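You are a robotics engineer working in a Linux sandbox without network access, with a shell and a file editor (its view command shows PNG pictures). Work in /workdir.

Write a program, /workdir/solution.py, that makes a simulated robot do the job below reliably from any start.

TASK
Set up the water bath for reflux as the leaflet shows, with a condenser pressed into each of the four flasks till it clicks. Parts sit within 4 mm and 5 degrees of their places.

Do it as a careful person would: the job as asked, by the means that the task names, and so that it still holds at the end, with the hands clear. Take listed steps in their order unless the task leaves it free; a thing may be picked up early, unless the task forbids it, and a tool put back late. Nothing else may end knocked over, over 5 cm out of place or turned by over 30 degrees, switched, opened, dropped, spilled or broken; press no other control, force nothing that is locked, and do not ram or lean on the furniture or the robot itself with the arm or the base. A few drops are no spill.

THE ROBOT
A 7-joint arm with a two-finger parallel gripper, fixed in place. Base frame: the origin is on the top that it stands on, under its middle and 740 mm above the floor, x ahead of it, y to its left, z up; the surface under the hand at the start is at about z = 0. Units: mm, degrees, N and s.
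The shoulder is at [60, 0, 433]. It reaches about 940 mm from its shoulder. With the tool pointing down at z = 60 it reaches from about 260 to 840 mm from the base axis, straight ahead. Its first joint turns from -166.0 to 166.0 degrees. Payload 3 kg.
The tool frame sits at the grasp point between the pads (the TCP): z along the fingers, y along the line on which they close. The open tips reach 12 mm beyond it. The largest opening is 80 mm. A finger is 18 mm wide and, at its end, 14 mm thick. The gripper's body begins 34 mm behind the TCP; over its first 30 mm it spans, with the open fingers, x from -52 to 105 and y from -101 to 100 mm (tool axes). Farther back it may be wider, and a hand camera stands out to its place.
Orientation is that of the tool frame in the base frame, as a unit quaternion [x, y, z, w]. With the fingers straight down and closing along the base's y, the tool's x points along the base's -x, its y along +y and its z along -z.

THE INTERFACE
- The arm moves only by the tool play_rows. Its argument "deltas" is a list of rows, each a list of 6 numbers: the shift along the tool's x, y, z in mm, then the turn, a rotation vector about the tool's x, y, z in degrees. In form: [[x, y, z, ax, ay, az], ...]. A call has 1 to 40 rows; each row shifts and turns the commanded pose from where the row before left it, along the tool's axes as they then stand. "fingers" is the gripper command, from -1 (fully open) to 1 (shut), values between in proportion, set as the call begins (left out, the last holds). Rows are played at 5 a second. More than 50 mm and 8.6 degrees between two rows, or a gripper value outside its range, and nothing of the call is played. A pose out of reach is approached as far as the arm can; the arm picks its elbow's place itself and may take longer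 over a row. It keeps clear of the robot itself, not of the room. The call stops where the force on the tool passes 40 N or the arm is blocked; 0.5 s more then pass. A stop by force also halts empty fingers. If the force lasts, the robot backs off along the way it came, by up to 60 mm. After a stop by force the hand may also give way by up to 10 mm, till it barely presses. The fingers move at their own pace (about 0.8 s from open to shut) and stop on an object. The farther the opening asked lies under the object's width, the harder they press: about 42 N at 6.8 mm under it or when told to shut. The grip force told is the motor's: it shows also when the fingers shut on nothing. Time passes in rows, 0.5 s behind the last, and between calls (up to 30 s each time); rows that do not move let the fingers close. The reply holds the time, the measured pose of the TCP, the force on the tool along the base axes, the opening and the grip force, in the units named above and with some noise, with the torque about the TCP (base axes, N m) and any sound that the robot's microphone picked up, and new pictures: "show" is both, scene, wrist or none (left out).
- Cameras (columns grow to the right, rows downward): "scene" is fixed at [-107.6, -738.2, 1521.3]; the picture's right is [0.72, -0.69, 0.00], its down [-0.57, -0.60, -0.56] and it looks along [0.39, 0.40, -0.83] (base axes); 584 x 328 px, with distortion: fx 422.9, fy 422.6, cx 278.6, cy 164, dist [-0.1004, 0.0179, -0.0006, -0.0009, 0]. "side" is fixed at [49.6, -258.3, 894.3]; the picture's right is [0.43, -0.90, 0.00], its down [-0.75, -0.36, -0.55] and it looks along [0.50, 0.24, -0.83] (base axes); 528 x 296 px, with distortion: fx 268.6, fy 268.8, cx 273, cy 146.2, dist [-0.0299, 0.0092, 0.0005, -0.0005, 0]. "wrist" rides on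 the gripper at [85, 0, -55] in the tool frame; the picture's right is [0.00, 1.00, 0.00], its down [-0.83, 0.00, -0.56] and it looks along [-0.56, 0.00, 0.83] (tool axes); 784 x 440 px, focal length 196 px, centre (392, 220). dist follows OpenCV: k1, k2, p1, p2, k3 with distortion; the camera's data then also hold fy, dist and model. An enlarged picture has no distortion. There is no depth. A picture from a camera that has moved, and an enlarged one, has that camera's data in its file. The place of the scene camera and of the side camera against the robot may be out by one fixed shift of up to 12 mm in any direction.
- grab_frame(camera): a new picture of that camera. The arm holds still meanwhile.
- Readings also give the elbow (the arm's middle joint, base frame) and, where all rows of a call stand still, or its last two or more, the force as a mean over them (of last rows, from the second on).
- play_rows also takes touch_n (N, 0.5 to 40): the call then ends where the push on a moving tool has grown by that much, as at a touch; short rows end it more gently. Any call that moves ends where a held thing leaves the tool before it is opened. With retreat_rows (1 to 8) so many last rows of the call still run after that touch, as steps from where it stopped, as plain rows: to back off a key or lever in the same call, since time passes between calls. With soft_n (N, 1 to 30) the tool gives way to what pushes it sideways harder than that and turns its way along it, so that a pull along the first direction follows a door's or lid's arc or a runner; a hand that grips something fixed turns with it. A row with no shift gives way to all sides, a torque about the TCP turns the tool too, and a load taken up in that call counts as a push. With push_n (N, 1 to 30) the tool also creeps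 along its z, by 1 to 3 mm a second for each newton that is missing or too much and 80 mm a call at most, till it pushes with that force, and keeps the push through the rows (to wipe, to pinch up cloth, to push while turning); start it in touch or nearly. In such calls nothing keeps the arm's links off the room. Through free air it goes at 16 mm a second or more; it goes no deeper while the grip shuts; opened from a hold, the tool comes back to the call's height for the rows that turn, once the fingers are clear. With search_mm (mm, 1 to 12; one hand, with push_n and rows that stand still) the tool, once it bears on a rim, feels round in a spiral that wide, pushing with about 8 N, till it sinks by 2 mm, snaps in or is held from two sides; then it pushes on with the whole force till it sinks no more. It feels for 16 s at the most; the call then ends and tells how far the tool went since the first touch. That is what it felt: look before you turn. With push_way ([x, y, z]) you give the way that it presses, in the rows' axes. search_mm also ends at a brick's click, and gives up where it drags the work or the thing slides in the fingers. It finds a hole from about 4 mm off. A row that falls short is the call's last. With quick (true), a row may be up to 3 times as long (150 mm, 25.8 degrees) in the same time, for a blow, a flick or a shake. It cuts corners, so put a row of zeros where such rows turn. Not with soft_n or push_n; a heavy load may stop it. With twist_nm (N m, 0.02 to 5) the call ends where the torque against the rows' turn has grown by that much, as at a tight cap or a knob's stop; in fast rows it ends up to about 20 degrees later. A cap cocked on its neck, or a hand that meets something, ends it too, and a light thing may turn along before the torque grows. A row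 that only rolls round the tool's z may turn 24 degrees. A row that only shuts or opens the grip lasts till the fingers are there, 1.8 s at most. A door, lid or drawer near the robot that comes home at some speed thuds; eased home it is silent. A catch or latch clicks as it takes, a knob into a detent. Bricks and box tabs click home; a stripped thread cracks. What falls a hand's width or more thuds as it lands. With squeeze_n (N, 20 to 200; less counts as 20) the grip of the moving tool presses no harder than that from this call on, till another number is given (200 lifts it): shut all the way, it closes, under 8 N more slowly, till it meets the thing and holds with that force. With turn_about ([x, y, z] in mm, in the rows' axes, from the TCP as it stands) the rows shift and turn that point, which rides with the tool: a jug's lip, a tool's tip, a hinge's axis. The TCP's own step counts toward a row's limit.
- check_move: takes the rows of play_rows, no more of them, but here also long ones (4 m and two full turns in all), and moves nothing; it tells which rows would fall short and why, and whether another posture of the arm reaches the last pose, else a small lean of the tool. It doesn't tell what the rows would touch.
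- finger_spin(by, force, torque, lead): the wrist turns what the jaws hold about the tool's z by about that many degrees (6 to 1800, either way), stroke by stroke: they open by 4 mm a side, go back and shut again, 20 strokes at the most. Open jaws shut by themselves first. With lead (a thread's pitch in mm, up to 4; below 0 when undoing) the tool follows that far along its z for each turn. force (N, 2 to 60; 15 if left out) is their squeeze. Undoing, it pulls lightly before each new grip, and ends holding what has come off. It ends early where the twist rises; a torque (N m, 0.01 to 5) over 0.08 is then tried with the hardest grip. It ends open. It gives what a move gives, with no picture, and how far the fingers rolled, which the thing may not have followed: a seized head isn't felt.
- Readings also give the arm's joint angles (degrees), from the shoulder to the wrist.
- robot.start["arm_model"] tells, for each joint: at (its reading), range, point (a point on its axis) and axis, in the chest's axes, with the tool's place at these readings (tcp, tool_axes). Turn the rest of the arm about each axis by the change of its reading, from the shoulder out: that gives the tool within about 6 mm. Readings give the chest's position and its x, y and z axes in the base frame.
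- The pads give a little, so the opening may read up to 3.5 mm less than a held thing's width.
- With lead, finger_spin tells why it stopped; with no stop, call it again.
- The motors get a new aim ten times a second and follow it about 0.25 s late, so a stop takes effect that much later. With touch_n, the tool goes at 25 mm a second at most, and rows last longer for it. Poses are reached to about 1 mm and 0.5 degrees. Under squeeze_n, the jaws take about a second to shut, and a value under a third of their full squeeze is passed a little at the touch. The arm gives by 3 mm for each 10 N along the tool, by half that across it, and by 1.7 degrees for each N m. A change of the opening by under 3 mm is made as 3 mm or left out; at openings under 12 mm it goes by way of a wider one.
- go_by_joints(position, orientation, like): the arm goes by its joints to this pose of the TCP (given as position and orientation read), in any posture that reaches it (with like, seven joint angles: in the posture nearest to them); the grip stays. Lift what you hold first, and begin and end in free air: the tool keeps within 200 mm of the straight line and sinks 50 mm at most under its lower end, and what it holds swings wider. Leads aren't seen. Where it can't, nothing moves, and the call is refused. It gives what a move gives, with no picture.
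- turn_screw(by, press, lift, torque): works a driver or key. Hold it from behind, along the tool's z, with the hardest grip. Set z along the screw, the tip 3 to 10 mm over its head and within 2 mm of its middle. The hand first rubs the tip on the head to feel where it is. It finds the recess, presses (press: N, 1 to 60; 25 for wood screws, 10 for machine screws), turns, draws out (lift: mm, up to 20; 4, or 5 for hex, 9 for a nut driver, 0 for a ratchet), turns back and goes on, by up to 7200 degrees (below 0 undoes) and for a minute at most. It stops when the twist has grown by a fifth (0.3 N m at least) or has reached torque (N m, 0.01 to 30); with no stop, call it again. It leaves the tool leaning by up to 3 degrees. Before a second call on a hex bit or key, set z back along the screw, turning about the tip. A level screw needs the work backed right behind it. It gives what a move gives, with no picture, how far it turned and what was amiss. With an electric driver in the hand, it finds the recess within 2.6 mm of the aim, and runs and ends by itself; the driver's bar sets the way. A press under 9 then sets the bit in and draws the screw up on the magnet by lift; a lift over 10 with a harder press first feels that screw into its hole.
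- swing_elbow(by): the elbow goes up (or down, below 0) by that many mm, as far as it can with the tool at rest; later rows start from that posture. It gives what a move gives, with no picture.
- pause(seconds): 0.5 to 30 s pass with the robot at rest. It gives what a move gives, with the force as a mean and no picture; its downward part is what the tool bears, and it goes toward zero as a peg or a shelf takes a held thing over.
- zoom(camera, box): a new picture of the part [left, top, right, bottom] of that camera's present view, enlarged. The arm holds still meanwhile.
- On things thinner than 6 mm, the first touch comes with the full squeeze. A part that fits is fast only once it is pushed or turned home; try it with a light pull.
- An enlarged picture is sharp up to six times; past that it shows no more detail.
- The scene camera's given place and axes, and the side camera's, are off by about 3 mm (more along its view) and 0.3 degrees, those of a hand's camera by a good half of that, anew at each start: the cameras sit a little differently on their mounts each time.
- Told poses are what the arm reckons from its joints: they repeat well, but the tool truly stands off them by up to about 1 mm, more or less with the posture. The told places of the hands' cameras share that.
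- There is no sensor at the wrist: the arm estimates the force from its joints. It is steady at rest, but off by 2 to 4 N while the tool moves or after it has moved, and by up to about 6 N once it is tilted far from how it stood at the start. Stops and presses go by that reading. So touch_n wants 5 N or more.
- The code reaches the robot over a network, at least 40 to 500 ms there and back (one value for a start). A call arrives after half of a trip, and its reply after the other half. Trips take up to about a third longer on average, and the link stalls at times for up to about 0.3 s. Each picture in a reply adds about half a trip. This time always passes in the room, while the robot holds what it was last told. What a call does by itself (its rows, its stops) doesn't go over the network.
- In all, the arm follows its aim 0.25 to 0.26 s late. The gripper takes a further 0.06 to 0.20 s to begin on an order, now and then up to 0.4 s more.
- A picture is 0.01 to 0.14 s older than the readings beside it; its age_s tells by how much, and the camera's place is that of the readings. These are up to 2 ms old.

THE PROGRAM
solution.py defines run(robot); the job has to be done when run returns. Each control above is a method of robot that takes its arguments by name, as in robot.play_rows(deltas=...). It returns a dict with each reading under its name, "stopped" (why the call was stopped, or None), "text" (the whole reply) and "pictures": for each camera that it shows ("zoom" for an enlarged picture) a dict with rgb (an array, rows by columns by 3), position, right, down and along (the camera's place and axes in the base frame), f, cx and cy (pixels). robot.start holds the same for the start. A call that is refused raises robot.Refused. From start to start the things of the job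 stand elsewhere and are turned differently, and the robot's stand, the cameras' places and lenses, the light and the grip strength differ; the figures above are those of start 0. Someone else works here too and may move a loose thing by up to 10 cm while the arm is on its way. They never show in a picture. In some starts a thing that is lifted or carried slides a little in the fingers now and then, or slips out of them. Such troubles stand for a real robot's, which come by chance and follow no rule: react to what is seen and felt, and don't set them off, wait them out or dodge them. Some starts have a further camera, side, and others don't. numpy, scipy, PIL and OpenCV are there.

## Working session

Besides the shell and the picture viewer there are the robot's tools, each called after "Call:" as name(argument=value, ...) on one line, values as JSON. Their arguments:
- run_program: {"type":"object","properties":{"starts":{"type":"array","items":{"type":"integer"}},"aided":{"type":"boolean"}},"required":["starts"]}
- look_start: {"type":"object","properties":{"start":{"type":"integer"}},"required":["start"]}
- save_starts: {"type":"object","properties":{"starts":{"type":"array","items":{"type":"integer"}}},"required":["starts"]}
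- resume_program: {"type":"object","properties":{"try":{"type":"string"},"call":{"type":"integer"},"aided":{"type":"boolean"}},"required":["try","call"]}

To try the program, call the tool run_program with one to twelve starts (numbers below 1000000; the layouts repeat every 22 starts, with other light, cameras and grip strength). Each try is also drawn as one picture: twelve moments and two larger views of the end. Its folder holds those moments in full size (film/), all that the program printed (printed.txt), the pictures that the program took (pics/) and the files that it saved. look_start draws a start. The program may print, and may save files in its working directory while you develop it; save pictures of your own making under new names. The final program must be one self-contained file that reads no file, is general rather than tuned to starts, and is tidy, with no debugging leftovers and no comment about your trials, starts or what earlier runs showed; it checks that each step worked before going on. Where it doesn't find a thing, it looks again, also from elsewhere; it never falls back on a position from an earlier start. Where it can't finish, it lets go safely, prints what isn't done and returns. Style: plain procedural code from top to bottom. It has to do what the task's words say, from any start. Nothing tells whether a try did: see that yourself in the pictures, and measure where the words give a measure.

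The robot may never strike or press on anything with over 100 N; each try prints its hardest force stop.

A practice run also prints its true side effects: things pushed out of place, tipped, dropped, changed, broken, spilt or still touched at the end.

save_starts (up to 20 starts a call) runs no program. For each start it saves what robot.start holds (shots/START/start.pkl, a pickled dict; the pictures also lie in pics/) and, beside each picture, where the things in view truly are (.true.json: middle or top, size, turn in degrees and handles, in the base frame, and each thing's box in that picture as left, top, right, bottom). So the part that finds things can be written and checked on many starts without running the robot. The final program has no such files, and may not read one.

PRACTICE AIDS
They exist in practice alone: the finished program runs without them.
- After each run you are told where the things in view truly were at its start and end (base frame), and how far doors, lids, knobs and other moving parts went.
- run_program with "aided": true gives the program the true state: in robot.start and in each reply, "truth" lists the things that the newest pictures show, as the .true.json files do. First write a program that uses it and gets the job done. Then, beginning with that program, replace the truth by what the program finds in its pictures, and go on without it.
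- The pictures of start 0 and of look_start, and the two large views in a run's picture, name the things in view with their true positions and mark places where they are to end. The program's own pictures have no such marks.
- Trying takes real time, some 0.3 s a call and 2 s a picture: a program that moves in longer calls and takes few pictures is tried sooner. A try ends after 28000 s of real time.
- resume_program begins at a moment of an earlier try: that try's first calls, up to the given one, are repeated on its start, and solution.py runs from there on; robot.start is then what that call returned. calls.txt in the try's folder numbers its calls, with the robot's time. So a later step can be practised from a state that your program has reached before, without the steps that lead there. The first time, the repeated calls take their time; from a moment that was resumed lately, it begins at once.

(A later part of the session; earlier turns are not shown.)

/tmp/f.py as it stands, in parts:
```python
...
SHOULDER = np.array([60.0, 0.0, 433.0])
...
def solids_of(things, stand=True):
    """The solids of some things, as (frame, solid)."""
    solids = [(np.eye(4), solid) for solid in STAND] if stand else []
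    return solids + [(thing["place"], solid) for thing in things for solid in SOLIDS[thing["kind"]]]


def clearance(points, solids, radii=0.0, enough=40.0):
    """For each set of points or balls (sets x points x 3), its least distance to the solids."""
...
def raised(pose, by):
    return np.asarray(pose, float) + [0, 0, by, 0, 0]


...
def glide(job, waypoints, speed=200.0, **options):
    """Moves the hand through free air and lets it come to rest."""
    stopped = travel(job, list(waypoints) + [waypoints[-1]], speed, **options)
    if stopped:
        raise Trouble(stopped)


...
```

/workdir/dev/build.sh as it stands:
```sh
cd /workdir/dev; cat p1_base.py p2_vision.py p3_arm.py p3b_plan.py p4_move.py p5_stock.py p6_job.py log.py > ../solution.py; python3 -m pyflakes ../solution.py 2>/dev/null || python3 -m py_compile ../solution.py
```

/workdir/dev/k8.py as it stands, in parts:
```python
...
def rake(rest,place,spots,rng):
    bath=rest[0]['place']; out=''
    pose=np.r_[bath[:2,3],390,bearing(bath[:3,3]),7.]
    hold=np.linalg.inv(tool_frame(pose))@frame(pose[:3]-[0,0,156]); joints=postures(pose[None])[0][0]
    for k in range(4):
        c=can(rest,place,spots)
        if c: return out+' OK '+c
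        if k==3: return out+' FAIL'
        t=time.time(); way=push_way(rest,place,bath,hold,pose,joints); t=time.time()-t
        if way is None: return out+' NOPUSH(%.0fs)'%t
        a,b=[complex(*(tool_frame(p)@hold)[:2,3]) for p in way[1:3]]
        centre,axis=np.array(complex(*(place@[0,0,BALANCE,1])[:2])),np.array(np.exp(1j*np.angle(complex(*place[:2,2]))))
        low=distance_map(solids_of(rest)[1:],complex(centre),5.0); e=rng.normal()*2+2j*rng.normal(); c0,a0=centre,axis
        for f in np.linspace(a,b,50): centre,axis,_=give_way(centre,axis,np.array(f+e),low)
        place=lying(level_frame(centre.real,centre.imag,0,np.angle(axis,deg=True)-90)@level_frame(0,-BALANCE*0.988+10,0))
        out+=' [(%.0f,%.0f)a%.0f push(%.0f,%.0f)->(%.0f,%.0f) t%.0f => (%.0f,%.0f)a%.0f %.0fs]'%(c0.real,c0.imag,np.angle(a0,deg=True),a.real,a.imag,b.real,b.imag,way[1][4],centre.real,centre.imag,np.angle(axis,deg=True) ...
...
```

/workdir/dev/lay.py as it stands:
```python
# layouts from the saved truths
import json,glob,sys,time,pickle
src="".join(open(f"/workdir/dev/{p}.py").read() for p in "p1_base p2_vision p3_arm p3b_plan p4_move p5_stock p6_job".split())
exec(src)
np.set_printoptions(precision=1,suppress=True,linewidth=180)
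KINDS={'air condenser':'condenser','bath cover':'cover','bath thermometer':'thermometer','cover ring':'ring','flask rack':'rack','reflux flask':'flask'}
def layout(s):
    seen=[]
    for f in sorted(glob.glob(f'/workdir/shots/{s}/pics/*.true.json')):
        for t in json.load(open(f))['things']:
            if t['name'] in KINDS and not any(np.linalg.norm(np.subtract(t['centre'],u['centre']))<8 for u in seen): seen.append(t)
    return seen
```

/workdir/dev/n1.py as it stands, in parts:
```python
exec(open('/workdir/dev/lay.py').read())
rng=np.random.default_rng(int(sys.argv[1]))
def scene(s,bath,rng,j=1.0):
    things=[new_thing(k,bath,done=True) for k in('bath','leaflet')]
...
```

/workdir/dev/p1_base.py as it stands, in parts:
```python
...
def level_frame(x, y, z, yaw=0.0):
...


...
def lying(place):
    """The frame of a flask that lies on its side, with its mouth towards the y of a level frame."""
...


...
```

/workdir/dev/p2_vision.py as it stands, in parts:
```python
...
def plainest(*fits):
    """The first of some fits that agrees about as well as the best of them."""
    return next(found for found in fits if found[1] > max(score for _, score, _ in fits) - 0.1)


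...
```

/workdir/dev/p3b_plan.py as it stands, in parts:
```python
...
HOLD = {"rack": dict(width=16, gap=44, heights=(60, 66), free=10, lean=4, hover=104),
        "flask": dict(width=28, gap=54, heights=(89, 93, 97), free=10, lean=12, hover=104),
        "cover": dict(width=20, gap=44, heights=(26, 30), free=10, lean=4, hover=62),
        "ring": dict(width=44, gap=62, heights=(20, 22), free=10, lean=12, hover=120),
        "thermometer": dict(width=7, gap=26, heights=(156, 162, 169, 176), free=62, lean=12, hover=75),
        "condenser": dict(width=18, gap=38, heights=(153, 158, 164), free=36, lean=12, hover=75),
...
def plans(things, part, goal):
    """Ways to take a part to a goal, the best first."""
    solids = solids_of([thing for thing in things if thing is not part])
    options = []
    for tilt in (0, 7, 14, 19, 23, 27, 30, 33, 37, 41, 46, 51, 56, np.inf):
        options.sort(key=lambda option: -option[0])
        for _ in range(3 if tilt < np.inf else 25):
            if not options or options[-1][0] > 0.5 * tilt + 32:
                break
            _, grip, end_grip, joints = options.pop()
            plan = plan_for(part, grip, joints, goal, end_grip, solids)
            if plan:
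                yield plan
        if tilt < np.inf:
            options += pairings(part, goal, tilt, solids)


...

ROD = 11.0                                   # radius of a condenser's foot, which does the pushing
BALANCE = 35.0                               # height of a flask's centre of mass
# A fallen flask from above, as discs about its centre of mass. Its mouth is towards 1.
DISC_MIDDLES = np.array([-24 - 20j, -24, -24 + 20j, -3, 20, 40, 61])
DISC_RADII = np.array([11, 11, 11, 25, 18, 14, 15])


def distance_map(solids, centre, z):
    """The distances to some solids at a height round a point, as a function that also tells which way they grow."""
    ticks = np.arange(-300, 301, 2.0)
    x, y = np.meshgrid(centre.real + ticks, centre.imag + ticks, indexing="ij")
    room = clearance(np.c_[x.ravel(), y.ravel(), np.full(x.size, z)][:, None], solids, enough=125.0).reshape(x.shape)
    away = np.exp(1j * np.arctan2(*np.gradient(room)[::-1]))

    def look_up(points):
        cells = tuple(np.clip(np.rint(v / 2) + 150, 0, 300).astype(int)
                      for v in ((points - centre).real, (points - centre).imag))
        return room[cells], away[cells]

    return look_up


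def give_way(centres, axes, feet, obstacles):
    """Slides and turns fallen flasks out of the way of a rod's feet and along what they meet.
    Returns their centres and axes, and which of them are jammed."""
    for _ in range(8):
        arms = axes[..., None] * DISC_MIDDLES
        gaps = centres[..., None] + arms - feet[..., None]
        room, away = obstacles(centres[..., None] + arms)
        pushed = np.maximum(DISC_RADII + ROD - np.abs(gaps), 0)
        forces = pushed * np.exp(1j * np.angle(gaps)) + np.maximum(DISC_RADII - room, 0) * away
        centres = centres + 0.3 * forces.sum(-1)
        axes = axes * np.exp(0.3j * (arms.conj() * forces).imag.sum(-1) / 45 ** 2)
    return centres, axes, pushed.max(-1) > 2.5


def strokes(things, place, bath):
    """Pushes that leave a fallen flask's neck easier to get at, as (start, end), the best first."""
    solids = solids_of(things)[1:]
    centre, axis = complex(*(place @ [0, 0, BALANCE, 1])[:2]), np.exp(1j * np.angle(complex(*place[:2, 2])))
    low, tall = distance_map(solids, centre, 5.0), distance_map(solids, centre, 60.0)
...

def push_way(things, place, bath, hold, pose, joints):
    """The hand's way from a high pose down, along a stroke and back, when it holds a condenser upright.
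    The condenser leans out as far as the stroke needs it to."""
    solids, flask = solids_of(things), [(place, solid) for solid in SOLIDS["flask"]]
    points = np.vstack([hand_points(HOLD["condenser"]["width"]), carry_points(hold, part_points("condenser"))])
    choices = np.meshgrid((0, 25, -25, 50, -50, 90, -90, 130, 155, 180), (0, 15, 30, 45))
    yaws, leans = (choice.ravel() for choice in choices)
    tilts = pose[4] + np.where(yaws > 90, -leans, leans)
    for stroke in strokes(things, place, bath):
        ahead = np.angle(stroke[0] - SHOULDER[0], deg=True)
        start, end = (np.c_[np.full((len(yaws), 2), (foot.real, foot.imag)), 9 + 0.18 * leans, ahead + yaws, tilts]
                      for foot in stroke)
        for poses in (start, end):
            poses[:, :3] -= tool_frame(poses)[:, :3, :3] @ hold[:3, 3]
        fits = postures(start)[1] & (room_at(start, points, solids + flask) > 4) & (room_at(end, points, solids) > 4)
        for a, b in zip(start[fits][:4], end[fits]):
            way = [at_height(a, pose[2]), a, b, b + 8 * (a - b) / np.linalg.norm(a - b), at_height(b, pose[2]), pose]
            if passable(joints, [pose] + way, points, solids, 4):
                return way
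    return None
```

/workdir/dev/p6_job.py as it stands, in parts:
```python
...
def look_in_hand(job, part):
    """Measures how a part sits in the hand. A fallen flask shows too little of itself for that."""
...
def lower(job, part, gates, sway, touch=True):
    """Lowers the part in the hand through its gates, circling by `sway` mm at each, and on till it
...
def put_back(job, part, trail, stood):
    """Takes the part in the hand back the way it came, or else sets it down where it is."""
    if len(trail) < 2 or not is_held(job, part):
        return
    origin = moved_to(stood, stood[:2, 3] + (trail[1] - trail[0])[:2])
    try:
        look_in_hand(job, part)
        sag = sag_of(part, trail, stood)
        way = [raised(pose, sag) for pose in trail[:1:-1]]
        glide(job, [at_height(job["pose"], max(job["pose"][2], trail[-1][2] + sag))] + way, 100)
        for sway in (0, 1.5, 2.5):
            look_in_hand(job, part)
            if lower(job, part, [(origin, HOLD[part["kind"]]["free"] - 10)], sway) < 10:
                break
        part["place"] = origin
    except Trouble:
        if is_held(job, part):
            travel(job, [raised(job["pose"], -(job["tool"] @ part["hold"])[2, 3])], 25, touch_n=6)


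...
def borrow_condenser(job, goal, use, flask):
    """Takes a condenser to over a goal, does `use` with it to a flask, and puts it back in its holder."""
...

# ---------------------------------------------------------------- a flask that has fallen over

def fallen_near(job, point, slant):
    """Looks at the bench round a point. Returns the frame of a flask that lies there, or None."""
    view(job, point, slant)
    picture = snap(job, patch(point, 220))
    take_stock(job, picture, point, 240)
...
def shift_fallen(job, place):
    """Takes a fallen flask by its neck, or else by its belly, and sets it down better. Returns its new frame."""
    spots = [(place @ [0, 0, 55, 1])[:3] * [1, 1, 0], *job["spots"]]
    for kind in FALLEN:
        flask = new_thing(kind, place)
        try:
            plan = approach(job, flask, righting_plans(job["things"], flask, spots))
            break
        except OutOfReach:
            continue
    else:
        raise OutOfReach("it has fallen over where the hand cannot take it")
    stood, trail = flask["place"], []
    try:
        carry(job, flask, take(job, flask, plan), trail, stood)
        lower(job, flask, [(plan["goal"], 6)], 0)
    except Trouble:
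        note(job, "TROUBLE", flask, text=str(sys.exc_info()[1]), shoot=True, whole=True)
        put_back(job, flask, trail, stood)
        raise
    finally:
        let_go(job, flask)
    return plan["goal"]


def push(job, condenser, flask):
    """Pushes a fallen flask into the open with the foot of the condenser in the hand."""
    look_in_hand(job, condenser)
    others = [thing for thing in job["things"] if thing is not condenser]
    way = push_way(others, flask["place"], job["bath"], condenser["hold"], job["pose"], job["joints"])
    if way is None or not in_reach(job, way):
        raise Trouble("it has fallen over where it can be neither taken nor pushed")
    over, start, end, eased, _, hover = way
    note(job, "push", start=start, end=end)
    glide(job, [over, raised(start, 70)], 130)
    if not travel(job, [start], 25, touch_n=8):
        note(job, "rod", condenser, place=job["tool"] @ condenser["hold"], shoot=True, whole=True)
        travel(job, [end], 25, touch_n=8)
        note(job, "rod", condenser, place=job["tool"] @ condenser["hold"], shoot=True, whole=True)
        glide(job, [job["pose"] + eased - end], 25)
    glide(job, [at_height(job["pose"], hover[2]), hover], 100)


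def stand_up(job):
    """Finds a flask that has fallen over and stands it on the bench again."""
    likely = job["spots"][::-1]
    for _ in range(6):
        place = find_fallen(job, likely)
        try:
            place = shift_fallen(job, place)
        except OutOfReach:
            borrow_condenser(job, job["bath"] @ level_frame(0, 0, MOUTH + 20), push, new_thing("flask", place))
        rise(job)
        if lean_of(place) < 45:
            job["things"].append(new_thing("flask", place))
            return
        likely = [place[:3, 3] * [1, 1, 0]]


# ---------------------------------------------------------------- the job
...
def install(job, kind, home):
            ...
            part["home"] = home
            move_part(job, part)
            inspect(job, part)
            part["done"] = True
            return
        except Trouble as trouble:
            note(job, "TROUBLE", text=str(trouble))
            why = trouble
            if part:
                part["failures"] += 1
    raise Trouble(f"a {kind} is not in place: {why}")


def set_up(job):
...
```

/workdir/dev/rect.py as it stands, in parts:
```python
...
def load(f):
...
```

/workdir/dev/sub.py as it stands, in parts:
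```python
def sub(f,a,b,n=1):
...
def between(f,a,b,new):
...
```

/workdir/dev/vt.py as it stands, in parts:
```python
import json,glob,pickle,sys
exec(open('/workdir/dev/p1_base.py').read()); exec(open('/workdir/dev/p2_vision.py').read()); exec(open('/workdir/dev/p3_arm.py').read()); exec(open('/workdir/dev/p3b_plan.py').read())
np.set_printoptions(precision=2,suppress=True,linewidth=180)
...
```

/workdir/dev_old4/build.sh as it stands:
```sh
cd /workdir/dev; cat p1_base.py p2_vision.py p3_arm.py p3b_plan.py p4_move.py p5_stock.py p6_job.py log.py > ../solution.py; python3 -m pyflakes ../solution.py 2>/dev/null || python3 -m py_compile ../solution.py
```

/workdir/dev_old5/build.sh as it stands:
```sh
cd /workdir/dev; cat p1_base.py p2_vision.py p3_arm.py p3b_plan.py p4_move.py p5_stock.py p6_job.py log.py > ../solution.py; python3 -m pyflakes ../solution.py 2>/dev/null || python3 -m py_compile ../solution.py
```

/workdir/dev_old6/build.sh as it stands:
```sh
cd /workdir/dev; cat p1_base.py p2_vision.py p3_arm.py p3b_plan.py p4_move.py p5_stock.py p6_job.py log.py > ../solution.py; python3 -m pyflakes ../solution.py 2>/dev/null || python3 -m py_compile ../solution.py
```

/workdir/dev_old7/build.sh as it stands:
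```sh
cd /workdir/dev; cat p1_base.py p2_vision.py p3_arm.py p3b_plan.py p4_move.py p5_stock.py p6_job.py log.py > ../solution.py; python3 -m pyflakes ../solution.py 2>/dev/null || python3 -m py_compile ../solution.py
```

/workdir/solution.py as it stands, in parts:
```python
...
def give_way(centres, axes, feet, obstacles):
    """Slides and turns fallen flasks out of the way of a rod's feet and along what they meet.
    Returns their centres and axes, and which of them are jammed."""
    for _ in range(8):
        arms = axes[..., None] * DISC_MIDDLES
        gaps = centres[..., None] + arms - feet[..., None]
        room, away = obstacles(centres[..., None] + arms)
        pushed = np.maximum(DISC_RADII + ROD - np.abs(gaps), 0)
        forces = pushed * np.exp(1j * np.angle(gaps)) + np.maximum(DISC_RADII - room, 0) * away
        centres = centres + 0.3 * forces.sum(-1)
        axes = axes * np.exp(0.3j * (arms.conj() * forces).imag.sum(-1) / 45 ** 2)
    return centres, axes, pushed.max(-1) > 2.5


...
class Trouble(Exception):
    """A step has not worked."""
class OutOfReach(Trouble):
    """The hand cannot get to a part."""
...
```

```bash
cd /workdir && cat dev/sub.py && python3 - <<'E'
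exec(open('/workdir/dev/sub.py').read())
def rep(p,old,new):
    s=open(p).read(); assert s.count(old)==1,(p,old,s.count(old)); open(p,'w').write(s.replace(old,new))
rep('dev/p2_vision.py','''    """The first of some fits that agrees about as well as the best of them."""
    return next(found for found in fits if found[1] > max(score for _, score, _ in fits) - 0.1)
''','''    """The first of some fits that agrees about as well as the best of them. A fit gains nothing
    by putting edges out of sight that the first one finds."""
    _, first, whole = fits[0]
    merits = [score - first * max(1 - shown / max(whole, 0.01), 0) for _, score, shown in fits]
    return next(found for found, merit in zip(fits, merits) if merit > max(merits) - 0.1)
''')
rep('dev/p3b_plan.py','''    """Ways to take a part to a goal, the best first."""
''','''    """Ways to take a part to a goal, the best first. Grips like one that has been tried fall behind."""
''')
rep('dev/p3b_plan.py','''        options.sort(key=lambda option: -option[0])
        for _ in range(3 if tilt < np.inf else 25):
            if not options''','''        for _ in range(3 if tilt < np.inf else 40):
            options.sort(key=lambda option: -option[0])
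            if not options''')
rep('dev/p3b_plan.py','''                yield plan
        if tilt < np.inf:
''','''                yield plan
            options = [(cost + 4 * (abs(other[0] - grip[0]) < 20), other, *rest) for cost, other, *rest in options]
        if tilt < np.inf:
''')
s=open('dev/p3b_plan.py').read()
a,b=s.index('ROD = 11.0'),s.index('def push_way')
s=s[:a]+'''ROD = 11.0                                   # radius of a condenser's foot, which does the pushing
APEX = 186.0                                 # a fallen flask rolls round a point this far along its axis
# A fallen flask from above, as discs. Its foot is at 0 and its mouth towards 1.
DISC_MIDDLES = np.array([11 - 20j, 11, 11 + 20j, 32, 55, 75, 96])
DISC_RADII = np.array([11, 11, 11, 25, 18, 14, 15])
# Where the rod can touch it. Pushed from the side it rolls, pushed from an end it slides.
TOUCHES = np.array([32 + 38j, 32 - 38j, 75 + 26j, 75 - 26j, -ROD, 111 + ROD])
ROLLS = np.array([1, -1, 1, -1, 0, 0]) / 160
SLIDES = np.array([0, 0, 0, 0, 1, -1])
STROKES = np.arange(-10, 200, 5.0)           # how far the rod has gone since it touched


def distance_map(solids, centre, z):
    """The distances to some solids at a height round a point, as a function."""
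    ticks = np.arange(-400, 401, 2.0)
    x, y = np.meshgrid(centre.real + ticks, centre.imag + ticks, indexing="ij")
    room = clearance(np.c_[x.ravel(), y.ravel(), np.full(x.size, z)][:, None], solids, enough=125.0).reshape(x.shape)

    def look_up(points):
        offsets = (points - centre).real, (points - centre).imag
        return room[tuple(np.clip(np.rint(offset / 2) + 200, 0, 400).astype(int) for offset in offsets)]

    return look_up


def pushed(feet, axes, obstacles):
    """What each touch and stroke does to fallen flasks. Returns their new feet and axes, and
    where there is room and reach for that."""
    spins = np.exp(1j * ROLLS[:, None] * STROKES)
    feet = feet[..., None, None] + axes[..., None, None] * (APEX * (1 - spins) + SLIDES[:, None] * STROKES)
    axes = axes[..., None, None] * spins
    rods = feet + axes * TOUCHES[:, None]
    room = (obstacles(feet[..., None] + axes[..., None] * DISC_MIDDLES) - DISC_RADII).min(-1)
    free = (STROKES <= 0) | (room > np.minimum(room[..., STROKES == 0], 0) - 3)
    free &= (obstacles(rods) > ROD + 4) & (np.abs(rods - SHOULDER[0]) < 995)
    return feet, axes, np.logical_and.accumulate(free, -1) & (STROKES > 0)


def strokes(things, place, bath):
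    """Pushes that leave a fallen flask's neck easier to get at, at once or after one more, as
    (start, end), the best first."""
    solids = solids_of(things)[1:]
    foot, axis = np.array(complex(*place[:2, 3])), np.array(np.exp(1j * np.angle(complex(*place[:2, 2]))))
    low, tall = distance_map(solids, foot, 5.0), distance_map(solids, foot, 60.0)

    def merit(feet, axes):
        necks = feet + 90 * axes
        front = ((feet + 35 * axes - complex(*bath[:2, 3])) / complex(*bath[:2, 1])).real
        return (tall(necks) + np.minimum(low(necks), 45) + np.minimum(front + 150, 0) - 300 * (front < -230)
                - np.maximum(np.abs(np.abs(necks - SHOULDER[0]) - 530) - 200, 0))

    feet, axes, free = pushed(foot, axis, low)
    *later, still_free = pushed(feet, axes, low)
    after_two = np.where(still_free, merit(*later) - 0.05 * STROKES, -np.inf).max((2, 3))
    gains = np.maximum(merit(feet, axes), (merit(feet, axes) + after_two) / 2 - 5) - merit(foot, axis)
    gains = np.where(free, gains - 0.05 * STROKES, -np.inf)
    rods = feet + axes * TOUCHES[:, None]
    return [(rods[i, 0], rods[i, gains[i].argmax()]) for i in np.argsort(-gains.max(1)) if gains[i].max() > 3]


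'''+s[b:]
open('dev/p3b_plan.py','w').write(s)
rep('dev/p3b_plan.py','''    for stroke in strokes(things, place, bath):
        ahead = np.angle(stroke[0] - SHOULDER[0], deg=True)
        start, end = (np.c_[np.full((len(yaws), 2), (foot.real, foot.imag)), 9 + 0.18 * leans, ahead + yaws, tilts]
                      for foot in stroke)
''','''    for first, last in strokes(things, place, bath):
        ahead = np.angle(first - SHOULDER[0], deg=True)
        run_up = 0.3 * leans * (first - last) / abs(first - last)
        start, end = (np.c_[feet.real, feet.imag, 9 + 0.18 * leans, ahead + yaws, tilts]
                      for feet in (first + run_up, np.full(len(yaws), last)))
''')
rep('dev/p6_job.py','''        for sway in (0, 1.5, 2.5):
            look_in_hand(job, part)
            if lower(job, part, [(origin, HOLD[part["kind"]]["free"] - 10)], sway) < 10:
                break
''','''        for sway in (0, 1.5, 2.5, 4):
            if lower(job, part, [(origin, HOLD[part["kind"]]["free"] - 10)], sway) < 10:
                break
            glide(job, [raised(job["pose"], 12)], 40)
            look_in_hand(job, part)
''')
E
sed -n 1,25p dev/k7.py | cut -c1-220
```

```text
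def sub(f,a,b,n=1):
    f='/workdir/dev/'+f; s=open(f).read(); assert s.count(a)>=1,(f,a); open(f,'w').write(s.replace(a,b) if n==0 else s.replace(a,b,n))
def between(f,a,b,new):
    f='/workdir/dev/'+f; s=open(f).read(); i=s.index(a); j=s.index(b,i); open(f,'w').write(s[:i]+new+s[j:])
exec(open('/workdir/dev/q1.py').read())
def solve(rest,place,spots):
    out=''
    for step in range(3):
        for kind in FALLEN:
            t=time.time(); fl=dict(kind=kind,place=place)
            p=next(righting_plans(rest,fl,[(place@[0,0,55,1])[:3]*[1,1,0]]+spots),None); t=time.time()-t
            if p: break
        else: return out+' NONE(%.0fs)'%t
        e=p['across'][-1]
        out+=' %s y%.0f t%.0f h%.0f -> r%.0f y%.0f t%.0f %s(%.0fs);'%(kind,p['start'][3]-bearing(p['start']),p['start'][4],p['grip'][2],radius_of(e),e[3]-bearing(e),e[4],'UP' if lean_of(p['goal'])<45 else 'lie',t)
        place=p['goal']
        if lean_of(place)<45: return out
    return out+' LOOP'
def scene(n):
    bath,th=world(n)
    spots=[t['place'][:3,3]*[1,1,0] for t in th if t['kind'] in('flask','rack')]
    rest=[t for t in th if t['kind'] not in('flask','rack')]+[dict(kind='flask',place=bath@level_frame(*s,30)) for s in SEATS[:3]]
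    return th,rest,spots
if sys.argv[1]=='real':
    for n,c,y in ((103%22,(637,-27),160),(105%22,(152,-381),-69)):
        th,rest,spots=scene(n)
        print(n,solve(rest,lying(level_frame(*c,0,y)@level_frame(0,-44,0)),spots),flush=True)
else:
  rng=np.random.default_rng(int(sys.argv[1])); pts=part_points('flask')
```

```bash
cd /workdir && export OMP_NUM_THREADS=1 && python3 - <<'E'
exec(open('/workdir/dev/sub.py').read())
sub('p6_job.py','''            if lower(job, part, [(origin, HOLD[part["kind"]]["free"] - 10)], sway) < 10:
                break
            glide(job, [raised(job["pose"], 12)], 40)
            look_in_hand(job, part)
''','''            if sway:
                glide(job, [raised(job["pose"], 12)], 40)
                look_in_hand(job, part)
            if lower(job, part, [(origin, HOLD[part["kind"]]["free"] - 10)], sway) < 10:
                break
''')
s=open('/workdir/dev/k8.py').read()
a,b=s.index("        centre,axis=np.array"),s.index("if sys.argv[1]=='real':\n")
s=s[:a]+'''        foot,axis=np.array(complex(*place[:2,3])),np.array(np.exp(1j*np.angle(complex(*place[:2,2]))))
        feet,axes,free=pushed(foot,axis,lambda p:np.full(p.shape,99.)); rods=feet+axes*TOUCHES[:,None]
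        i,j=np.unravel_index((np.abs(rods-b)+0.01*np.abs(rods[:,:1]-a)).argmin(),rods.shape); f,x=feet[i,j],axes[i,j]
        place=lying(level_frame(f.real,f.imag,0,np.angle(x,deg=True)-90)@level_frame(0,10,0))
        out+=' [(%.0f,%.0f)a%.0f touch%d %d t%.0f => (%.0f,%.0f)a%.0f %.0fs]'%(foot.real,foot.imag,np.angle(axis,deg=True),i,STROKES[j],way[1][4],f.real,f.imag,np.angle(x,deg=True),t)
'''+s[b:]
s=s.replace("for k in range(4):","for k in range(5):").replace("k==3","k==4").replace("(105%22,(152,-381),-69))","(105%22,(152,-381),-69),(133%22,(693,737),-44))")
open('/workdir/dev/k8.py','w').write(s)
E
head -5 dev/q1.py | cut -c1-200; python3 dev/k8.py real; (timeout 480 python3 dev/k8.py 1 40 > v/k8_1.txt & timeout 480 python3 dev/k8.py 2 40 > v/k8_2.txt; wait); cat v/k8_1.txt v/k8_2.txt | cut -c1-230
```

```text
__name__='x'
exec(open('/workdir/dev/c1.py').read())
exec(open('/workdir/dev/p3_arm.py').read()); exec(open('/workdir/dev/p3b_plan.py').read())
BATH={1:(304,417,45),18:(304,417,45),4:(510,-119,0),20:(510,-119,0),14:(510,-19,0),15:(510,131,0),11:(170,-540,90),13:(170,-540,90),17:(290,-474,135)}
def world(n):
7  [(939,-52)a-72 touch5 165 t-23 => (888,105)a-72 2s] [(888,105)a-72 touch0 105 t37 => (792,33)a-34 1s] OK neck
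17  [(102,-400)a21 touch5 30 t7 => (74,-411)a21 1s] NOPUSH(2s)
1  NOPUSH(1s)
10 r741  OK neck
19 r689  [(773,120)a-160 touch3 80 t22 => (782,29)a171 1s] OK neck
19 r693  OK neck
2 r756  OK neck
0 r1013  NOPUSH(1s)
2 r872  [(946,2)a114 touch5 60 t37 => (970,-53)a114 1s] [(970,-53)a114 touch4 5 t37 => (968,-48)a114 1s] [(968,-48)a114 touch5 5 t22 => (970,-53)a114 1s] [(970,-53)a114 touch4 5 t37 => (968,-48)a114 1s] FAIL
6 r631  [(664,81)a59 touch0 65 t7 => (735,56)a83 1s] OK neck
4 r894  [(904,-172)a9 touch4 5 t22 => (909,-171)a9 1s] [(909,-171)a9 touch1 5 t37 => (909,-165)a7 1s] [(909,-165)a7 touch1 5 t37 => (908,-159)a5 1s] [(908,-159)a5 touch1 5 t37 => (908,-154)a3 1s] FAIL
21 r846  [(872,-124)a-53 touch1 10 t22 => (881,-117)a-56 1s] [(881,-117)a-56 touch5 195 t37 => (773,45)a-56 1s] OK neck
19 r649  OK neck
5 r824  OK neck
18 r894  [(732,607)a-68 touch5 55 t22 => (712,658)a-68 1s] NOPUSH(1s)
17 r376  [(170,-326)a-96 touch4 5 t7 => (170,-331)a-96 1s] NOPUSH(1s)
19 r756  OK neck
16 r719  OK belly
13 r379  OK neck
16 r869  [(888,-100)a-12 touch1 45 t22 => (906,-51)a-29 1s] [(906,-51)a-29 touch1 10 t22 => (912,-41)a-32 1s] [(912,-41)a-32 touch1 5 t22 => (916,-36)a-34 1s] [(916,-36)a-34 touch0 10 t37 => (909,-46)a-30 1s] FAIL
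20 r832  [(864,-317)a136 touch5 15 t7 => (875,-327)a136 1s] [(875,-327)a136 touch0 170 t22 => (918,-144)a-163 1s] OK neck
10 r887  [(903,130)a13 touch4 10 t22 => (913,132)a13 1s] [(913,132)a13 touch4 10 t22 => (923,134)a13 1s] [(923,134)a13 touch1 5 t37 => (921,140)a11 1s] [(921,140)a11 touch4 5 t37 => (926,141)a11 1s] FAIL
12 r771  [(799,46)a-25 touch5 70 t22 => (736,75)a-25 1s] [(736,75)a-25 touch4 5 t7 => (740,73)a-25 1s] [(740,73)a-25 touch5 5 t7 => (736,75)a-25 1s] [(736,75)a-25 touch4 5 t7 => (740,73)a-25 2s] FAIL
20 r862  NOPUSH(1s)
15 r854  OK neck
1 r798  OK belly
21 r714  OK neck
10 r764  OK neck
15 r690  OK neck
21 r793  [(853,-85)a92 touch4 25 t7 => (852,-60)a92 1s] [(852,-60)a92 touch1 105 t22 => (737,-26)a54 1s] OK neck
3 r770  OK belly
4 r777  [(792,-125)a0 touch5 55 t37 => (737,-125)a0 1s] [(737,-125)a0 touch5 35 t22 => (702,-125)a0 1s] [(702,-125)a0 touch5 80 t7 => (622,-126)a0 1s] NOPUSH(1s)
15 r904  [(944,-57)a55 touch5 85 t37 => (895,-126)a55 1s] [(895,-126)a55 touch1 180 t52 => (819,57)a-10 1s] OK belly
18 r768  OK neck
17 r213  NOPUSH(1s)
6 r860  [(895,84)a-47 touch0 65 t-23 => (851,23)a-24 1s] OK belly
4 r951  NOPUSH(1s)
7 r762  [(781,93)a-0 touch5 45 t22 => (736,94)a-0 1s] [(736,94)a-0 touch5 20 t22 => (716,94)a-0 1s] [(716,94)a-0 touch5 20 t22 => (696,94)a-0 1s] NOPUSH(1s)
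15 r622  [(646,104)a50 touch2 80 t22 => (729,65)a79 1s] OK neck
4 r768  OK neck
2 r866  [(878,156)a-8 touch3 5 t22 => (879,162)a-10 1s] NOPUSH(1s)
11 r418  OK neck
17 r265  OK neck
10 r670  OK neck
21 r782  [(799,138)a-19 touch4 15 t7 => (813,133)a-19 1s] [(813,133)a-19 touch1 5 t22 => (815,139)a-21 1s] [(815,139)a-21 touch4 5 t7 => (820,137)a-21 1s] [(820,137)a-21 touch5 5 t22 => (815,139)a-21 1s] FAIL
0 r596  [(652,96)a-89 touch4 45 t7 => (653,51)a-89 1s] OK neck
21 r835  [(919,134)a-159 touch3 115 t22 => (921,3)a160 1s] OK neck
2 r882  [(960,-35)a-126 touch0 65 t37 => (891,-5)a-103 1s] [(891,-5)a-103 touch4 5 t22 => (890,-10)a-103 1s] [(890,-10)a-103 touch4 5 t22 => (889,-14)a-103 1s] [(889,-14)a-103 touch4 5 t22 => (888,-19)a-103 1s] FAIL
16 r801  [(859,-121)a95 touch4 70 t7 => (853,-51)a95 1s] [(853,-51)a95 touch1 100 t22 => (741,-26)a59 1s] OK neck
0 r721  OK belly
0 r911  [(976,-102)a104 touch4 5 t37 => (975,-98)a104 1s] [(975,-98)a104 touch0 5 t22 => (981,-96)a105 1s] [(981,-96)a105 touch0 5 t22 => (987,-95)a107 1s] [(987,-95)a107 touch0 5 t22 => (992,-93)a109 1s] FAIL
3 r905  [(934,63)a-28 touch5 95 t52 => (850,107)a-28 1s] [(850,107)a-28 touch5 5 t37 => (845,110)a-28 1s] [(845,110)a-28 touch5 5 t22 => (841,112)a-28 1s] [(841,112)a-28 touch5 5 t37 => (836,114)a-28 1s] FAIL
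13 r331  [(155,-341)a59 touch4 5 t7 => (157,-336)a59 2s] [(157,-336)a59 touch4 5 t7 => (160,-332)a59 3s] NOPUSH(3s)
18 r838  [(642,650)a-131 touch4 70 t37 => (596,598)a-131 1s] OK neck
12 r813  [(843,-13)a32 touch5 80 t37 => (776,-56)a32 1s] OK belly
3 r658  OK belly
9 r950  [(999,-53)a-78 touch5 170 t-38 => (963,113)a-78 1s] [(963,113)a-78 touch5 5 t37 => (962,118)a-78 1s] [(962,118)a-78 touch5 5 t37 => (961,123)a-78 1s] [(961,123)a-78 touch5 5 t37 => (960,128)a-78 1s] FAIL
9 r846  [(866,-159)a-58 touch5 50 t37 => (840,-116)a-58 1s] [(840,-116)a-58 touch1 25 t22 => (866,-103)a-67 1s] [(866,-103)a-67 touch5 195 t22 => (789,76)a-67 1s] OK neck
21 r723  [(806,127)a-161 touch3 75 t22 => (815,41)a172 1s] OK neck
14 r671  OK belly
5 r886  [(911,-86)a22 touch1 80 t52 => (898,5)a-6 1s] [(898,5)a-6 touch0 5 t22 => (898,-1)a-5 1s] [(898,-1)a-5 touch1 5 t22 => (898,5)a-6 1s] [(898,5)a-6 touch0 5 t22 => (898,-1)a-5 1s] FAIL
2 r609  [(689,52)a-126 touch4 35 t7 => (668,23)a-126 1s] NOPUSH(1s)
12 r723  OK belly
7 r714  OK belly
4 r769  [(783,-129)a-4 touch5 55 t37 => (728,-125)a-4 1s] [(728,-125)a-4 touch5 20 t22 => (708,-124)a-4 1s] [(708,-124)a-4 touch5 20 t22 => (688,-122)a-4 1s] [(688,-122)a-4 touch5 70 t7 => (618,-117)a-4 1s] FAIL
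```

```bash
cd /workdir && export OMP_NUM_THREADS=1 && python3 - <<'E'
exec(open('/workdir/dev/sub.py').read())
between('p3b_plan.py','''    after_two = np.where(still_free''','''    rods = feet + axes * TOUCHES[:, None]
    return [(rods''','''    one = np.where(free, merit(feet, axes) - 0.05 * STROKES, -np.inf)
    two = np.where(still_free, merit(*later) - 0.05 * STROKES, -np.inf).max((2, 3)) - 0.05 * STROKES
    gains = np.where(free & (two > one.max() + 20), (one + two) / 2, one) - merit(foot, axis)
''')
sub('p3b_plan.py','run_up = 0.3 * leans','run_up = 0.5 * leans')
sub('p3b_plan.py','np.logical_and.accumulate(free, -1) & (STROKES > 0)','np.logical_and.accumulate(free, -1) & (STROKES > 10)')
E
python3 dev/k8.py real; (timeout 480 python3 dev/k8.py 1 40 > v/k8_1.txt & timeout 480 python3 dev/k8.py 2 40 > v/k8_2.txt; wait); cat v/k8_1.txt v/k8_2.txt | grep -c OK;  cat v/k8_1.txt v/k8_2.txt | grep -v OK | cut -c1-200
```

```text
7  [(939,-52)a-72 touch5 185 t-23 => (882,124)a-72 1s] [(882,124)a-72 touch0 120 t37 => (777,38)a-29 1s] OK neck
17  [(102,-400)a21 touch5 30 t7 => (74,-411)a21 1s] NOPUSH(2s)
1  NOPUSH(1s)
41
0 r1013  NOPUSH(1s)
4 r894  [(904,-172)a9 touch0 40 t37 => (917,-216)a23 1s] [(917,-216)a23 touch1 40 t37 => (904,-172)a9 1s] [(904,-172)a9 touch0 40 t37 => (917,-216)a23 1s] [(917,-216)a23 touch1 40 t37 => (904,-172)a9 
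17 r376  NOPUSH(1s)
16 r869  [(888,-100)a-12 touch1 45 t22 => (906,-51)a-29 1s] NOPUSH(1s)
10 r887  NOPUSH(1s)
12 r771  [(799,46)a-25 touch5 70 t22 => (736,75)a-25 1s] [(736,75)a-25 touch5 15 t7 => (722,82)a-25 1s] [(722,82)a-25 touch4 20 t7 => (740,73)a-25 1s] [(740,73)a-25 touch5 20 t7 => (722,82)a-25 1s] FA
20 r862  NOPUSH(1s)
4 r777  [(792,-125)a0 touch5 55 t37 => (737,-125)a0 1s] [(737,-125)a0 touch5 35 t22 => (702,-125)a0 1s] [(702,-125)a0 touch5 80 t7 => (622,-126)a0 1s] NOPUSH(1s)
15 r904  [(944,-57)a55 touch5 85 t37 => (895,-126)a55 1s] [(895,-126)a55 touch4 85 t22 => (944,-57)a55 1s] [(944,-57)a55 touch5 85 t37 => (895,-126)a55 1s] [(895,-126)a55 touch4 85 t22 => (944,-57)a55
17 r213  NOPUSH(1s)
4 r951  [(998,-217)a-125 touch5 75 t37 => (1041,-156)a-125 1s] NOPUSH(1s)
7 r762  [(781,93)a-0 touch5 45 t37 => (736,94)a-0 1s] [(736,94)a-0 touch5 20 t22 => (716,94)a-0 1s] [(716,94)a-0 touch5 20 t22 => (696,94)a-0 1s] NOPUSH(1s)
2 r866  NOPUSH(1s)
21 r782  [(799,138)a-19 touch4 15 t7 => (813,133)a-19 1s] [(813,133)a-19 touch5 45 t22 => (771,148)a-19 1s] [(771,148)a-19 touch5 20 t22 => (752,155)a-19 1s] [(752,155)a-19 touch5 20 t22 => (733,162)a
3 r905  NOPUSH(1s)
13 r331  NOPUSH(2s)
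9 r950  [(999,-53)a-78 touch5 170 t-38 => (963,113)a-78 1s] NOPUSH(1s)
5 r886  [(911,-86)a22 touch1 80 t37 => (898,5)a-6 1s] NOPUSH(1s)
2 r609  [(689,52)a-126 touch4 35 t7 => (668,23)a-126 1s] NOPUSH(1s)
```

```bash
cd /workdir && export OMP_NUM_THREADS=1 && cat > dev/n7.py <<'E'
exec(open('/workdir/dev/lay.py').read())
C=pickle.load(open('/workdir/dev/pushes.pkl','rb'))
c=C[int(sys.argv[1])]; things=[t for t in c['things'] if t['kind']!='condenser' or 'slot' in t]; place=c['before']; bath=things[0]['place']
solids=solids_of(things)[1:]
foot, axis = np.array(complex(*place[:2, 3])), np.array(np.exp(1j * np.angle(complex(*place[:2, 2]))))
low, tall = distance_map(solids, foot, 5.0), distance_map(solids, foot, 60.0)
feet,axes,free=pushed(foot,axis,low)
print(free.sum(1)); rods=feet+axes*TOUCHES[:,None]
for i in range(6): print(i,'rod',low(rods[i,:14]),'\n  room',(low(feet[i,:14,None]+axes[i,:14,None]*DISC_MIDDLES)-DISC_RADII).min(-1))
print(strokes(things,place,bath))
import matplotlib
E
python3 dev/n7.py 4 2>&1 | grep -v "^Trace\|File\|import\|Module"; python3 dev/n7.py 2 2>&1 | grep -v "^Trace\|File\|import\|Module"
```

```text
[ 5 23  5  0 10  5]
0 rod [81.  77.6 77.  73.6 72.9 69.5 68.9 65.5 64.8 64.2 61.2 56.9 52.7 48.4] 
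  room [ 25.   23.6  20.7  19.3  15.1  13.7  10.8   8.    5.2   2.1  -3.6  -7.8 -13.5 -15.8]
1 rod [15.9 21.6 25.8 31.5 35.7 41.4 45.6 49.8 55.5 59.7 63.1 65.4 66.  67.8] 
  room [15.1 19.3 20.7 23.6 25.  29.2 30.6 34.9 36.3 37.7 40.5 42.  44.4 40.4]
2 rod [65.8 69.6 68.3 65.4 61.2 59.8 56.9 52.7 49.9 47.  42.8 40.  37.1 32.9] 
  room [ 25.   23.6  20.7  19.3  15.1  13.7  10.8   8.    5.2   2.1  -3.6  -7.8 -13.5 -15.8]
3 rod [13.1 15.9 20.2 23.  27.2 30.1 34.3 38.6 41.4 44.2 47.  51.3 54.1 58.4] 
  room [15.1 19.3 20.7 23.6 25.  29.2 30.6 34.9 36.3 37.7 40.5 42.  44.4 40.4]
4 rod [15.5 21.6 26.  30.4 36.5 40.9 45.4 49.8 55.9 59.2 62.6 59.7 58.3 56.9] 
  room [21.9 23.6 20.7 19.3 17.9 15.1 13.7 10.9  9.4  6.6  5.2  3.8  1.  -0.4]
5 rod [23.  24.4 25.9 28.7 30.1 31.5 34.3 35.7 37.2 40.  41.4 42.8 45.6 47. ] 
  room [ 17.9  19.3  20.7  23.6  21.9  17.4  13.    6.9   2.5  -1.9  -8.  -12.4 -16.  -16. ]
[(np.complex128(151.0390877585843-431.49236438289364j), np.complex128(122.82770297668384-379.52146642971314j)), (np.complex128(223.75470267812966-351.21007374956986j), np.complex128(181.97149927406358-367.9182727337345j))]
[ 0  0  0 37 37  0]
0 rod [74.6 70.2 65.7 60.3 55.8 50.5 46.  40.7 35.4 32.  27.6 22.5 19.4 14.6] 
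  room [  2.1  -3.4  -7.  -12.4 -14.  -14.  -14.  -14.  -14.  -17.1 -18.4 -18.5 -18.6 -18.4]
1 rod [ 1.   1.4  4.3  5.6  7.4  9.7 14.2 17.  21.9 25.  29.5 32.8 38.  43.3] 
  room [-14.  -12.4  -7.   -3.4   2.1   7.6  11.5  18.3  22.7  28.3  33.9  39.5  45.1  51.1]
2 rod [84.3 80.1 77.9 73.8 71.6 69.5 65.4 63.4 61.4 59.5 55.8 54.  52.3 50.9] 
  room [  2.1  -3.4  -7.  -12.4 -14.  -14.  -14.  -14.  -14.  -17.1 -18.4 -18.5 -18.6 -18.4]
3 rod [46.7 47.  47.6 48.9 47.9 49.4 50.6 52.3 56.  57.6 59.5 61.4 63.4 67.4] 
  room [-14.  -12.4  -7.   -3.4   2.1   7.6  11.5  18.3  22.7  28.3  33.9  39.5  45.1  51.1]
4 rod [22.3 20.6 21.1 20.4 20.2 21.8 20.9 22.  24.5 26.5 28.8 32.  35.  38.5] 
  room [-10.5  -9.6  -7.   -6.8  -3.7  -0.7   2.6   6.5  10.4  14.5  18.7  21.2  25.8  30.1]
5 rod [110.2 105.8 100.8  96.4  91.5  86.7  82.3  79.6  74.9  70.6  66.1  61.7  57.6  53.4] 
  room [ -3.7  -6.8  -7.   -9.6 -10.5 -10.6 -11.5 -10.2  -8.2  -7.4  -4.3  -5.   -3.6  -1.7]
[(np.complex128(863.1135712322238-116.62122797948268j), np.complex128(871.7112526985563-101.04097121400835j))]
```

```bash
cd /workdir && export OMP_NUM_THREADS=1 && python3 - <<'E'
exec(open('/workdir/dev/sub.py').read())
sub('p6_job.py','''        raise Trouble("it has fallen over where it can be neither taken nor pushed")''','''        raise OutOfReach(STRANDED)''')
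sub('p6_job.py','''        raise OutOfReach("it has fallen over where the hand cannot take it")''','''        raise OutOfReach(STRANDED)''')
sub('p6_job.py','''a flask that has fallen over

def fallen_near''','''a flask that has fallen over

STRANDED = "it has fallen over where it can be neither taken nor pushed into the open"


def fallen_near''')
sub('p6_job.py','''    for _ in range(6):
        place = find_fallen''','''    for _ in range(8):
        place = find_fallen''')
sub('p6_job.py','''        except OutOfReach:
            borrow_condenser(job, job["bath"]''','''        except OutOfReach:
            if not strokes(job["things"], place, job["bath"]):
                raise
            borrow_condenser(job, job["bath"]''')
sub('p6_job.py','''        likely = [place[:3, 3] * [1, 1, 0]]
''','''        likely = [place[:3, 3] * [1, 1, 0]]
    raise OutOfReach(STRANDED)
''')
sub('p6_job.py','''            if part:
                part["failures"] += 1
''','''            if part:
                part["failures"] += 1
            elif isinstance(why, OutOfReach):
                break
''')
E
tail -1 runs/037_start117/solution.py; tail -1 runs/038_start105/solution.py; head -3 runs/038_start105/calls.txt;  head -2 runs/037_start117/calls.txt; grep -n "resum\|repeat" runs/038_start105/calls.txt | head -3; python3 dev/n1.py 0 | cut -c1-150
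```

```text
MODE = lambda robot: rest_of(three_in(robot, [(239,192),(677,38),(792,16),(883,-109),(922,16)]), 2)
MODE = lambda robot: rest_of(three_in(robot, [(426,-741),(55,-226),(223,-175),(97,-306),(204,-328)]), 2)
1 1.2 s play_rows
2 4.5 s go_by_joints
3 5.6 s pause
1 1.0 s play_rows
2 2.9 s go_by_joints
[238.1 -28.1] -3.8 (array([174.,  37.,  30.,   0.]), array([ -32.5,  -43.1,   23.7,  159.1,    7.6,   98.3, -195.4])) 9.8
[237.3 -28.5] -4.1 (array([ -6.1, -37. ,  30. ,   0. ]), array([ 16.7, -43.2, -23.5, 159.1,  -9.6,  98.9,  12.3])) 14.6
[237.  -28.2] -4.0 (array([ -6.1, -37. ,  30. ,   0. ]), array([ 16.8, -43.3, -23.4, 159.2,  -9.6,  98.9,  12.3])) 11.9
[237.7 -26.5] -3.4 (array([174.5,  37. ,  30. ,   0. ]), array([ -32. ,  -43.3,   23.7,  159.2,    7.6,   98.3, -195.5])) 9.8
[237.6 -29.2] -3.5 (array([173.7,  37. ,  30. ,   0. ]), array([ -32.8,  -43.2,   23.7,  159.2,    7.6,   98.3, -195.5])) 8.9
[236.7 -28.7] -3.7 (array([ -6.2, -37. ,  30. ,   0. ]), array([ 16.6, -43.3, -23.4, 159.2,  -9.6,  99. ,  12.3])) 12.7
[237.7 -26.4] -4.1 (array([ -5.5, -37. ,  30. ,   0. ]), array([ 17.4, -43.2, -23.5, 159.1,  -9.6,  98.9,  12.3])) 15.4
[236.7 -28.7] -3.8 (array([ -6.2, -37. ,  30. ,   0. ]), array([ 16.6, -43.3, -23.4, 159.2,  -9.6,  99. ,  12.3])) 13.1
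```

```bash
cd /workdir && cmp <(cut -d' ' -f1,2,4 runs/038_start105/calls.txt) <(cut -d' ' -f1,2,4 runs/028_start105/calls.txt); sh dev/build.sh; tail -1 runs/038_start105/solution.py >> solution.py; head -3 runs/038_start105/log.txt | cut -c1-100
```

```text
/dev/fd/63 /dev/fd/62 differ: byte 3096, line 173
 24  374s bath [289.8, -473.1, 0.0] 134.97 agree=0.93 blue=0.12 mount=[0.64, 0.56, 2.5] bloom=0.29
 27  377s stock ho0 ra0 co1 fl0 ri0
 30  384s stock ho0 ra0 co1 fl0 ri2
```

Call:
resume_program(try="028_start105", call=172, aided=true)

```text
start 105: the program ran to its end; ended at 711 s after 171 calls; force stops 0; side effects: none; picture: runs/041_start105/film.png
truly, at the start (base frame, mm): flask rack middle [426.0, -741.0, 36.0], turned 135.0 degrees; bath cover middle [563.0, -546.0, 18.0], turned 134.0 degrees; reflux flask middle [204.0, -328.0, 55.0], turned -25.0 degrees; cover ring middle [438.0, -398.0, 12.0], turned -45.0 degrees; reflux flask middle [97.0, -306.0, 55.0], turned -41.0 degrees; cover ring middle [372.0, -308.0, 12.0], turned -54.0 degrees; reflux flask middle [55.0, -226.0, 55.0], turned -48.0 degrees; cover ring middle [292.0, -236.0, 12.0], turned -49.0 degrees; reflux flask middle [223.0, -175.0, 55.0], turned -21.0 degrees; cover ring middle [190.0, -241.0, 12.0], turned -81.0 degrees; bath thermometer middle [-67.0, -292.0, 101.0], turned -55.0 degrees; air condenser middle [50.0, -460.0, 124.0], turned -55.0 degrees; air condenser middle [22.0, -419.0, 124.0], turned -55.0 degrees; air condenser middle [-7.0, -378.0, 124.0], turned -55.0 degrees; air condenser middle [-35.0, -337.0, 124.0], turned -55.0 degrees; condenser holder middle [-10.0, -374.0, 31.0], turned 125.0 degrees
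truly, at the end (base frame, mm): flask rack middle [290.0, -474.0, 62.0], turned 135.0 degrees; bath cover middle [563.0, -546.0, 18.0], turned 134.0 degrees; reflux flask middle [290.0, -536.0, 85.0], turned -71.0 degrees; cover ring middle [438.0, -398.0, 12.0], turned -45.0 degrees; reflux flask middle [352.0, -474.0, 85.0], turned -31.0 degrees; cover ring middle [372.0, -308.0, 12.0], turned -54.0 degrees; reflux flask middle [292.0, -412.0, 85.0], turned 132.0 degrees; cover ring middle [292.0, -236.0, 12.0], turned -49.0 degrees; reflux flask middle [228.0, -472.0, 85.0], turned -56.0 degrees; cover ring middle [194.0, -240.0, 12.0], turned -79.0 degrees; bath thermometer middle [-67.0, -292.0, 101.0], turned -55.0 degrees; air condenser middle [51.0, -460.0, 124.0], turned -48.0 degrees; air condenser middle [22.0, -419.0, 124.0], turned -55.0 degrees; air condenser middle [-7.0, -378.0, 124.0], turned -55.0 degrees; air condenser middle [-35.0, -337.0, 124.0], turned -55.0 degrees
```

```bash
cd /workdir && grep -v "stock\|entry\|sight" runs/041_start105/log.txt | cut -c1-170 | head -40; sh dev/build.sh; tail -1 runs/037_start117/solution.py >> solution.py
```

```text
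 24  374s bath [289.8, -473.2, 0.0] 134.90 agree=0.95 blue=0.13 mount=[0.67, 0.7, 2.45] bloom=0.32
 54  430s fallen [100.5, -399.4, 32.0] -68.81 score=0.81 shown=1.0
 57  446s fallen [100.6, -399.6, 32.0] -68.74 score=0.87 shown=1.0
 57  446s plan grip=[-61.0, 0.0, 153.0, 0.0] want=[-91.0, -12.0, 0.0, 139.0, 0.0, 54.0, -30.0]
 61  464s hover condenser true[50, -460, 124] tilt0 err[0.3, 1.0, -0.0] lean 0.0 moved[1.3, 0.7, 0.0] score=0.8
 64  469s grip condenser true[50, -460, 124] tilt0 err[-0.2, 1.1, 0.0] lean 0.3 gap 20.4 F[-1.0, 0.0, 2.0] lag[0.3, -0.2, -0.6]
 68  473s hand condenser true[50, -460, 182] tilt0 err[-0.0, 0.9, -0.3] lean 0.3 moved[0.2, -0.6, -0.3] score=0.91
 70  477s hand condenser true[291, -475, 324] tilt0 err[-0.3, 1.0, -0.5] lean 0.3 moved[0.2, 0.2, 0.2] score=0.84
 71  477s push start=[224.0, -351.0, 164.0, -65.0, 0.0] end=[186.0, -366.0, 164.0, -65.0, 0.0]
 74  487s rod condenser true[224, -353, 96] tilt0 err[-0.0, 0.7, 0.1] lean 0.1
 76  490s rod condenser true[187, -368, 96] tilt0 err[-0.2, 0.8, 0.1] lean 0.5
 79  496s hand condenser true[291, -474, 323] tilt0 err[-0.2, 1.0, 0.2] lean 0.1 moved[-0.1, 0.3, 0.0] score=0.84
 86  509s down condenser true[50, -460, 124] tilt0 err[0.5, 1.3, 2.7] lean 0.1 togoal[0.1, 0.2, 2.7] gap 20.0 F[0.0, -0.0, 1.0] lag[0.0, 0.0, 0.0] text=TOUCH sway=0.0
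 92  517s fallen [71.6, -406.4, 32.0] -70.97 score=0.66 shown=1.0
 95  532s fallen [71.5, -405.2, 32.0] -71.76 score=0.83 shown=1.0
 95  532s plan grip=[-162.0, 0.0, 20.0, 0.0] want=[-86.0, -23.0, 0.0, 149.0, 0.0, 54.0, 76.0]
 99  564s hover belly true[123, -390, 23] tilt100 err[1.2, 0.1, 0.4] yawerr -2.6 lean 81.0 moved[1.2, -1.7, 0.0] score=0.78
102  570s grip belly true[123, -390, 23] tilt100 err[1.4, -0.3, 0.5] yawerr -2.6 lean 81.0 gap 61.6 F[0.0, 0.0, 1.0] lag[-0.2, -0.0, -0.1]
113  585s down belly true[96, -306, 23] tilt100 err[1.4, 0.0, 0.8] yawerr -2.8 lean 81.0 togoal[0.2, -0.3, 0.4] gap 61.6 F[0.0, 1.0, 3.0] lag[0.0, 0.0, 0.0] text=TOUCH sw
119  593s fallen [48.6, -330.0, 32.0] -60.90 score=0.85 shown=1.0
122  608s fallen [49.8, -331.0, 32.0] -59.73 score=0.77 shown=1.0
122  608s plan grip=[30.0, -35.0, 87.0, 0.0] want=[-59.0, -42.0, -0.0, 164.0, -40.0, 64.0, -70.0]
126  636s hover neck true[96, -305, 24] tilt100 err[0.2, -0.2, -0.6] yawerr -2.2 lean 81.0 moved[-0.5, -1.6, 0.0] score=0.9
129  641s grip neck true[96, -305, 24] tilt100 err[0.5, -0.8, -0.7] yawerr -2.2 lean 81.0 gap 28.4 F[-1.0, 0.0, 2.0] lag[0.2, -0.1, -0.1]
141  661s down neck true[426, -743, 55] tilt1 err[0.2, 0.4, 0.8] yawerr 12.7 lean 0.1 togoal[0.1, -1.6, 0.8] gap 28.4 F[-0.0, 0.0, 1.0] lag[0.0, 0.0, 0.0] text=TOUCH sway
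147  671s plan grip=[116.0, -14.0, 89.0, 0.0] want=[-64.0, 51.0, -0.0, 51.0, 0.0, 64.0, -180.0]
151  680s hover flask true[425, -741, 55] tilt0 err[0.3, -0.8, 0.0] lean 0.0 moved[1.5, -1.0, 0.0] score=0.93
154  685s grip flask true[425, -741, 55] tilt0 err[0.2, -0.9, 0.1] lean 0.1 gap 28.8 F[0.0, 1.0, 0.0] lag[-0.1, 0.4, -0.0]
158  690s hand flask true[425, -741, 226] tilt0 err[0.4, -0.8, 0.0] lean 0.1 moved[0.2, -0.3, -0.1] score=0.81
161  696s hand flask true[290, -411, 189] tilt0 err[-0.9, 0.1, -0.2] lean 0.3 moved[0.5, -0.3, 0.1] score=0.82
167  705s down flask true[292, -412, 85] tilt0 err[-1.2, 0.7, 0.4] lean 0.2 togoal[0.7, -0.2, 0.4] gap 28.8 F[0.0, -1.0, 2.0] lag[0.0, 0.0, 0.0] text=TOUCH sway=0.0
170  708s after flask true[292, -412, 85] tilt0 err[-0.4, 0.8, 0.0] lean 0.0 moved[0.7, -0.0, 0.0] togoal[1.7, -0.3, 0.0] score=0.84
```

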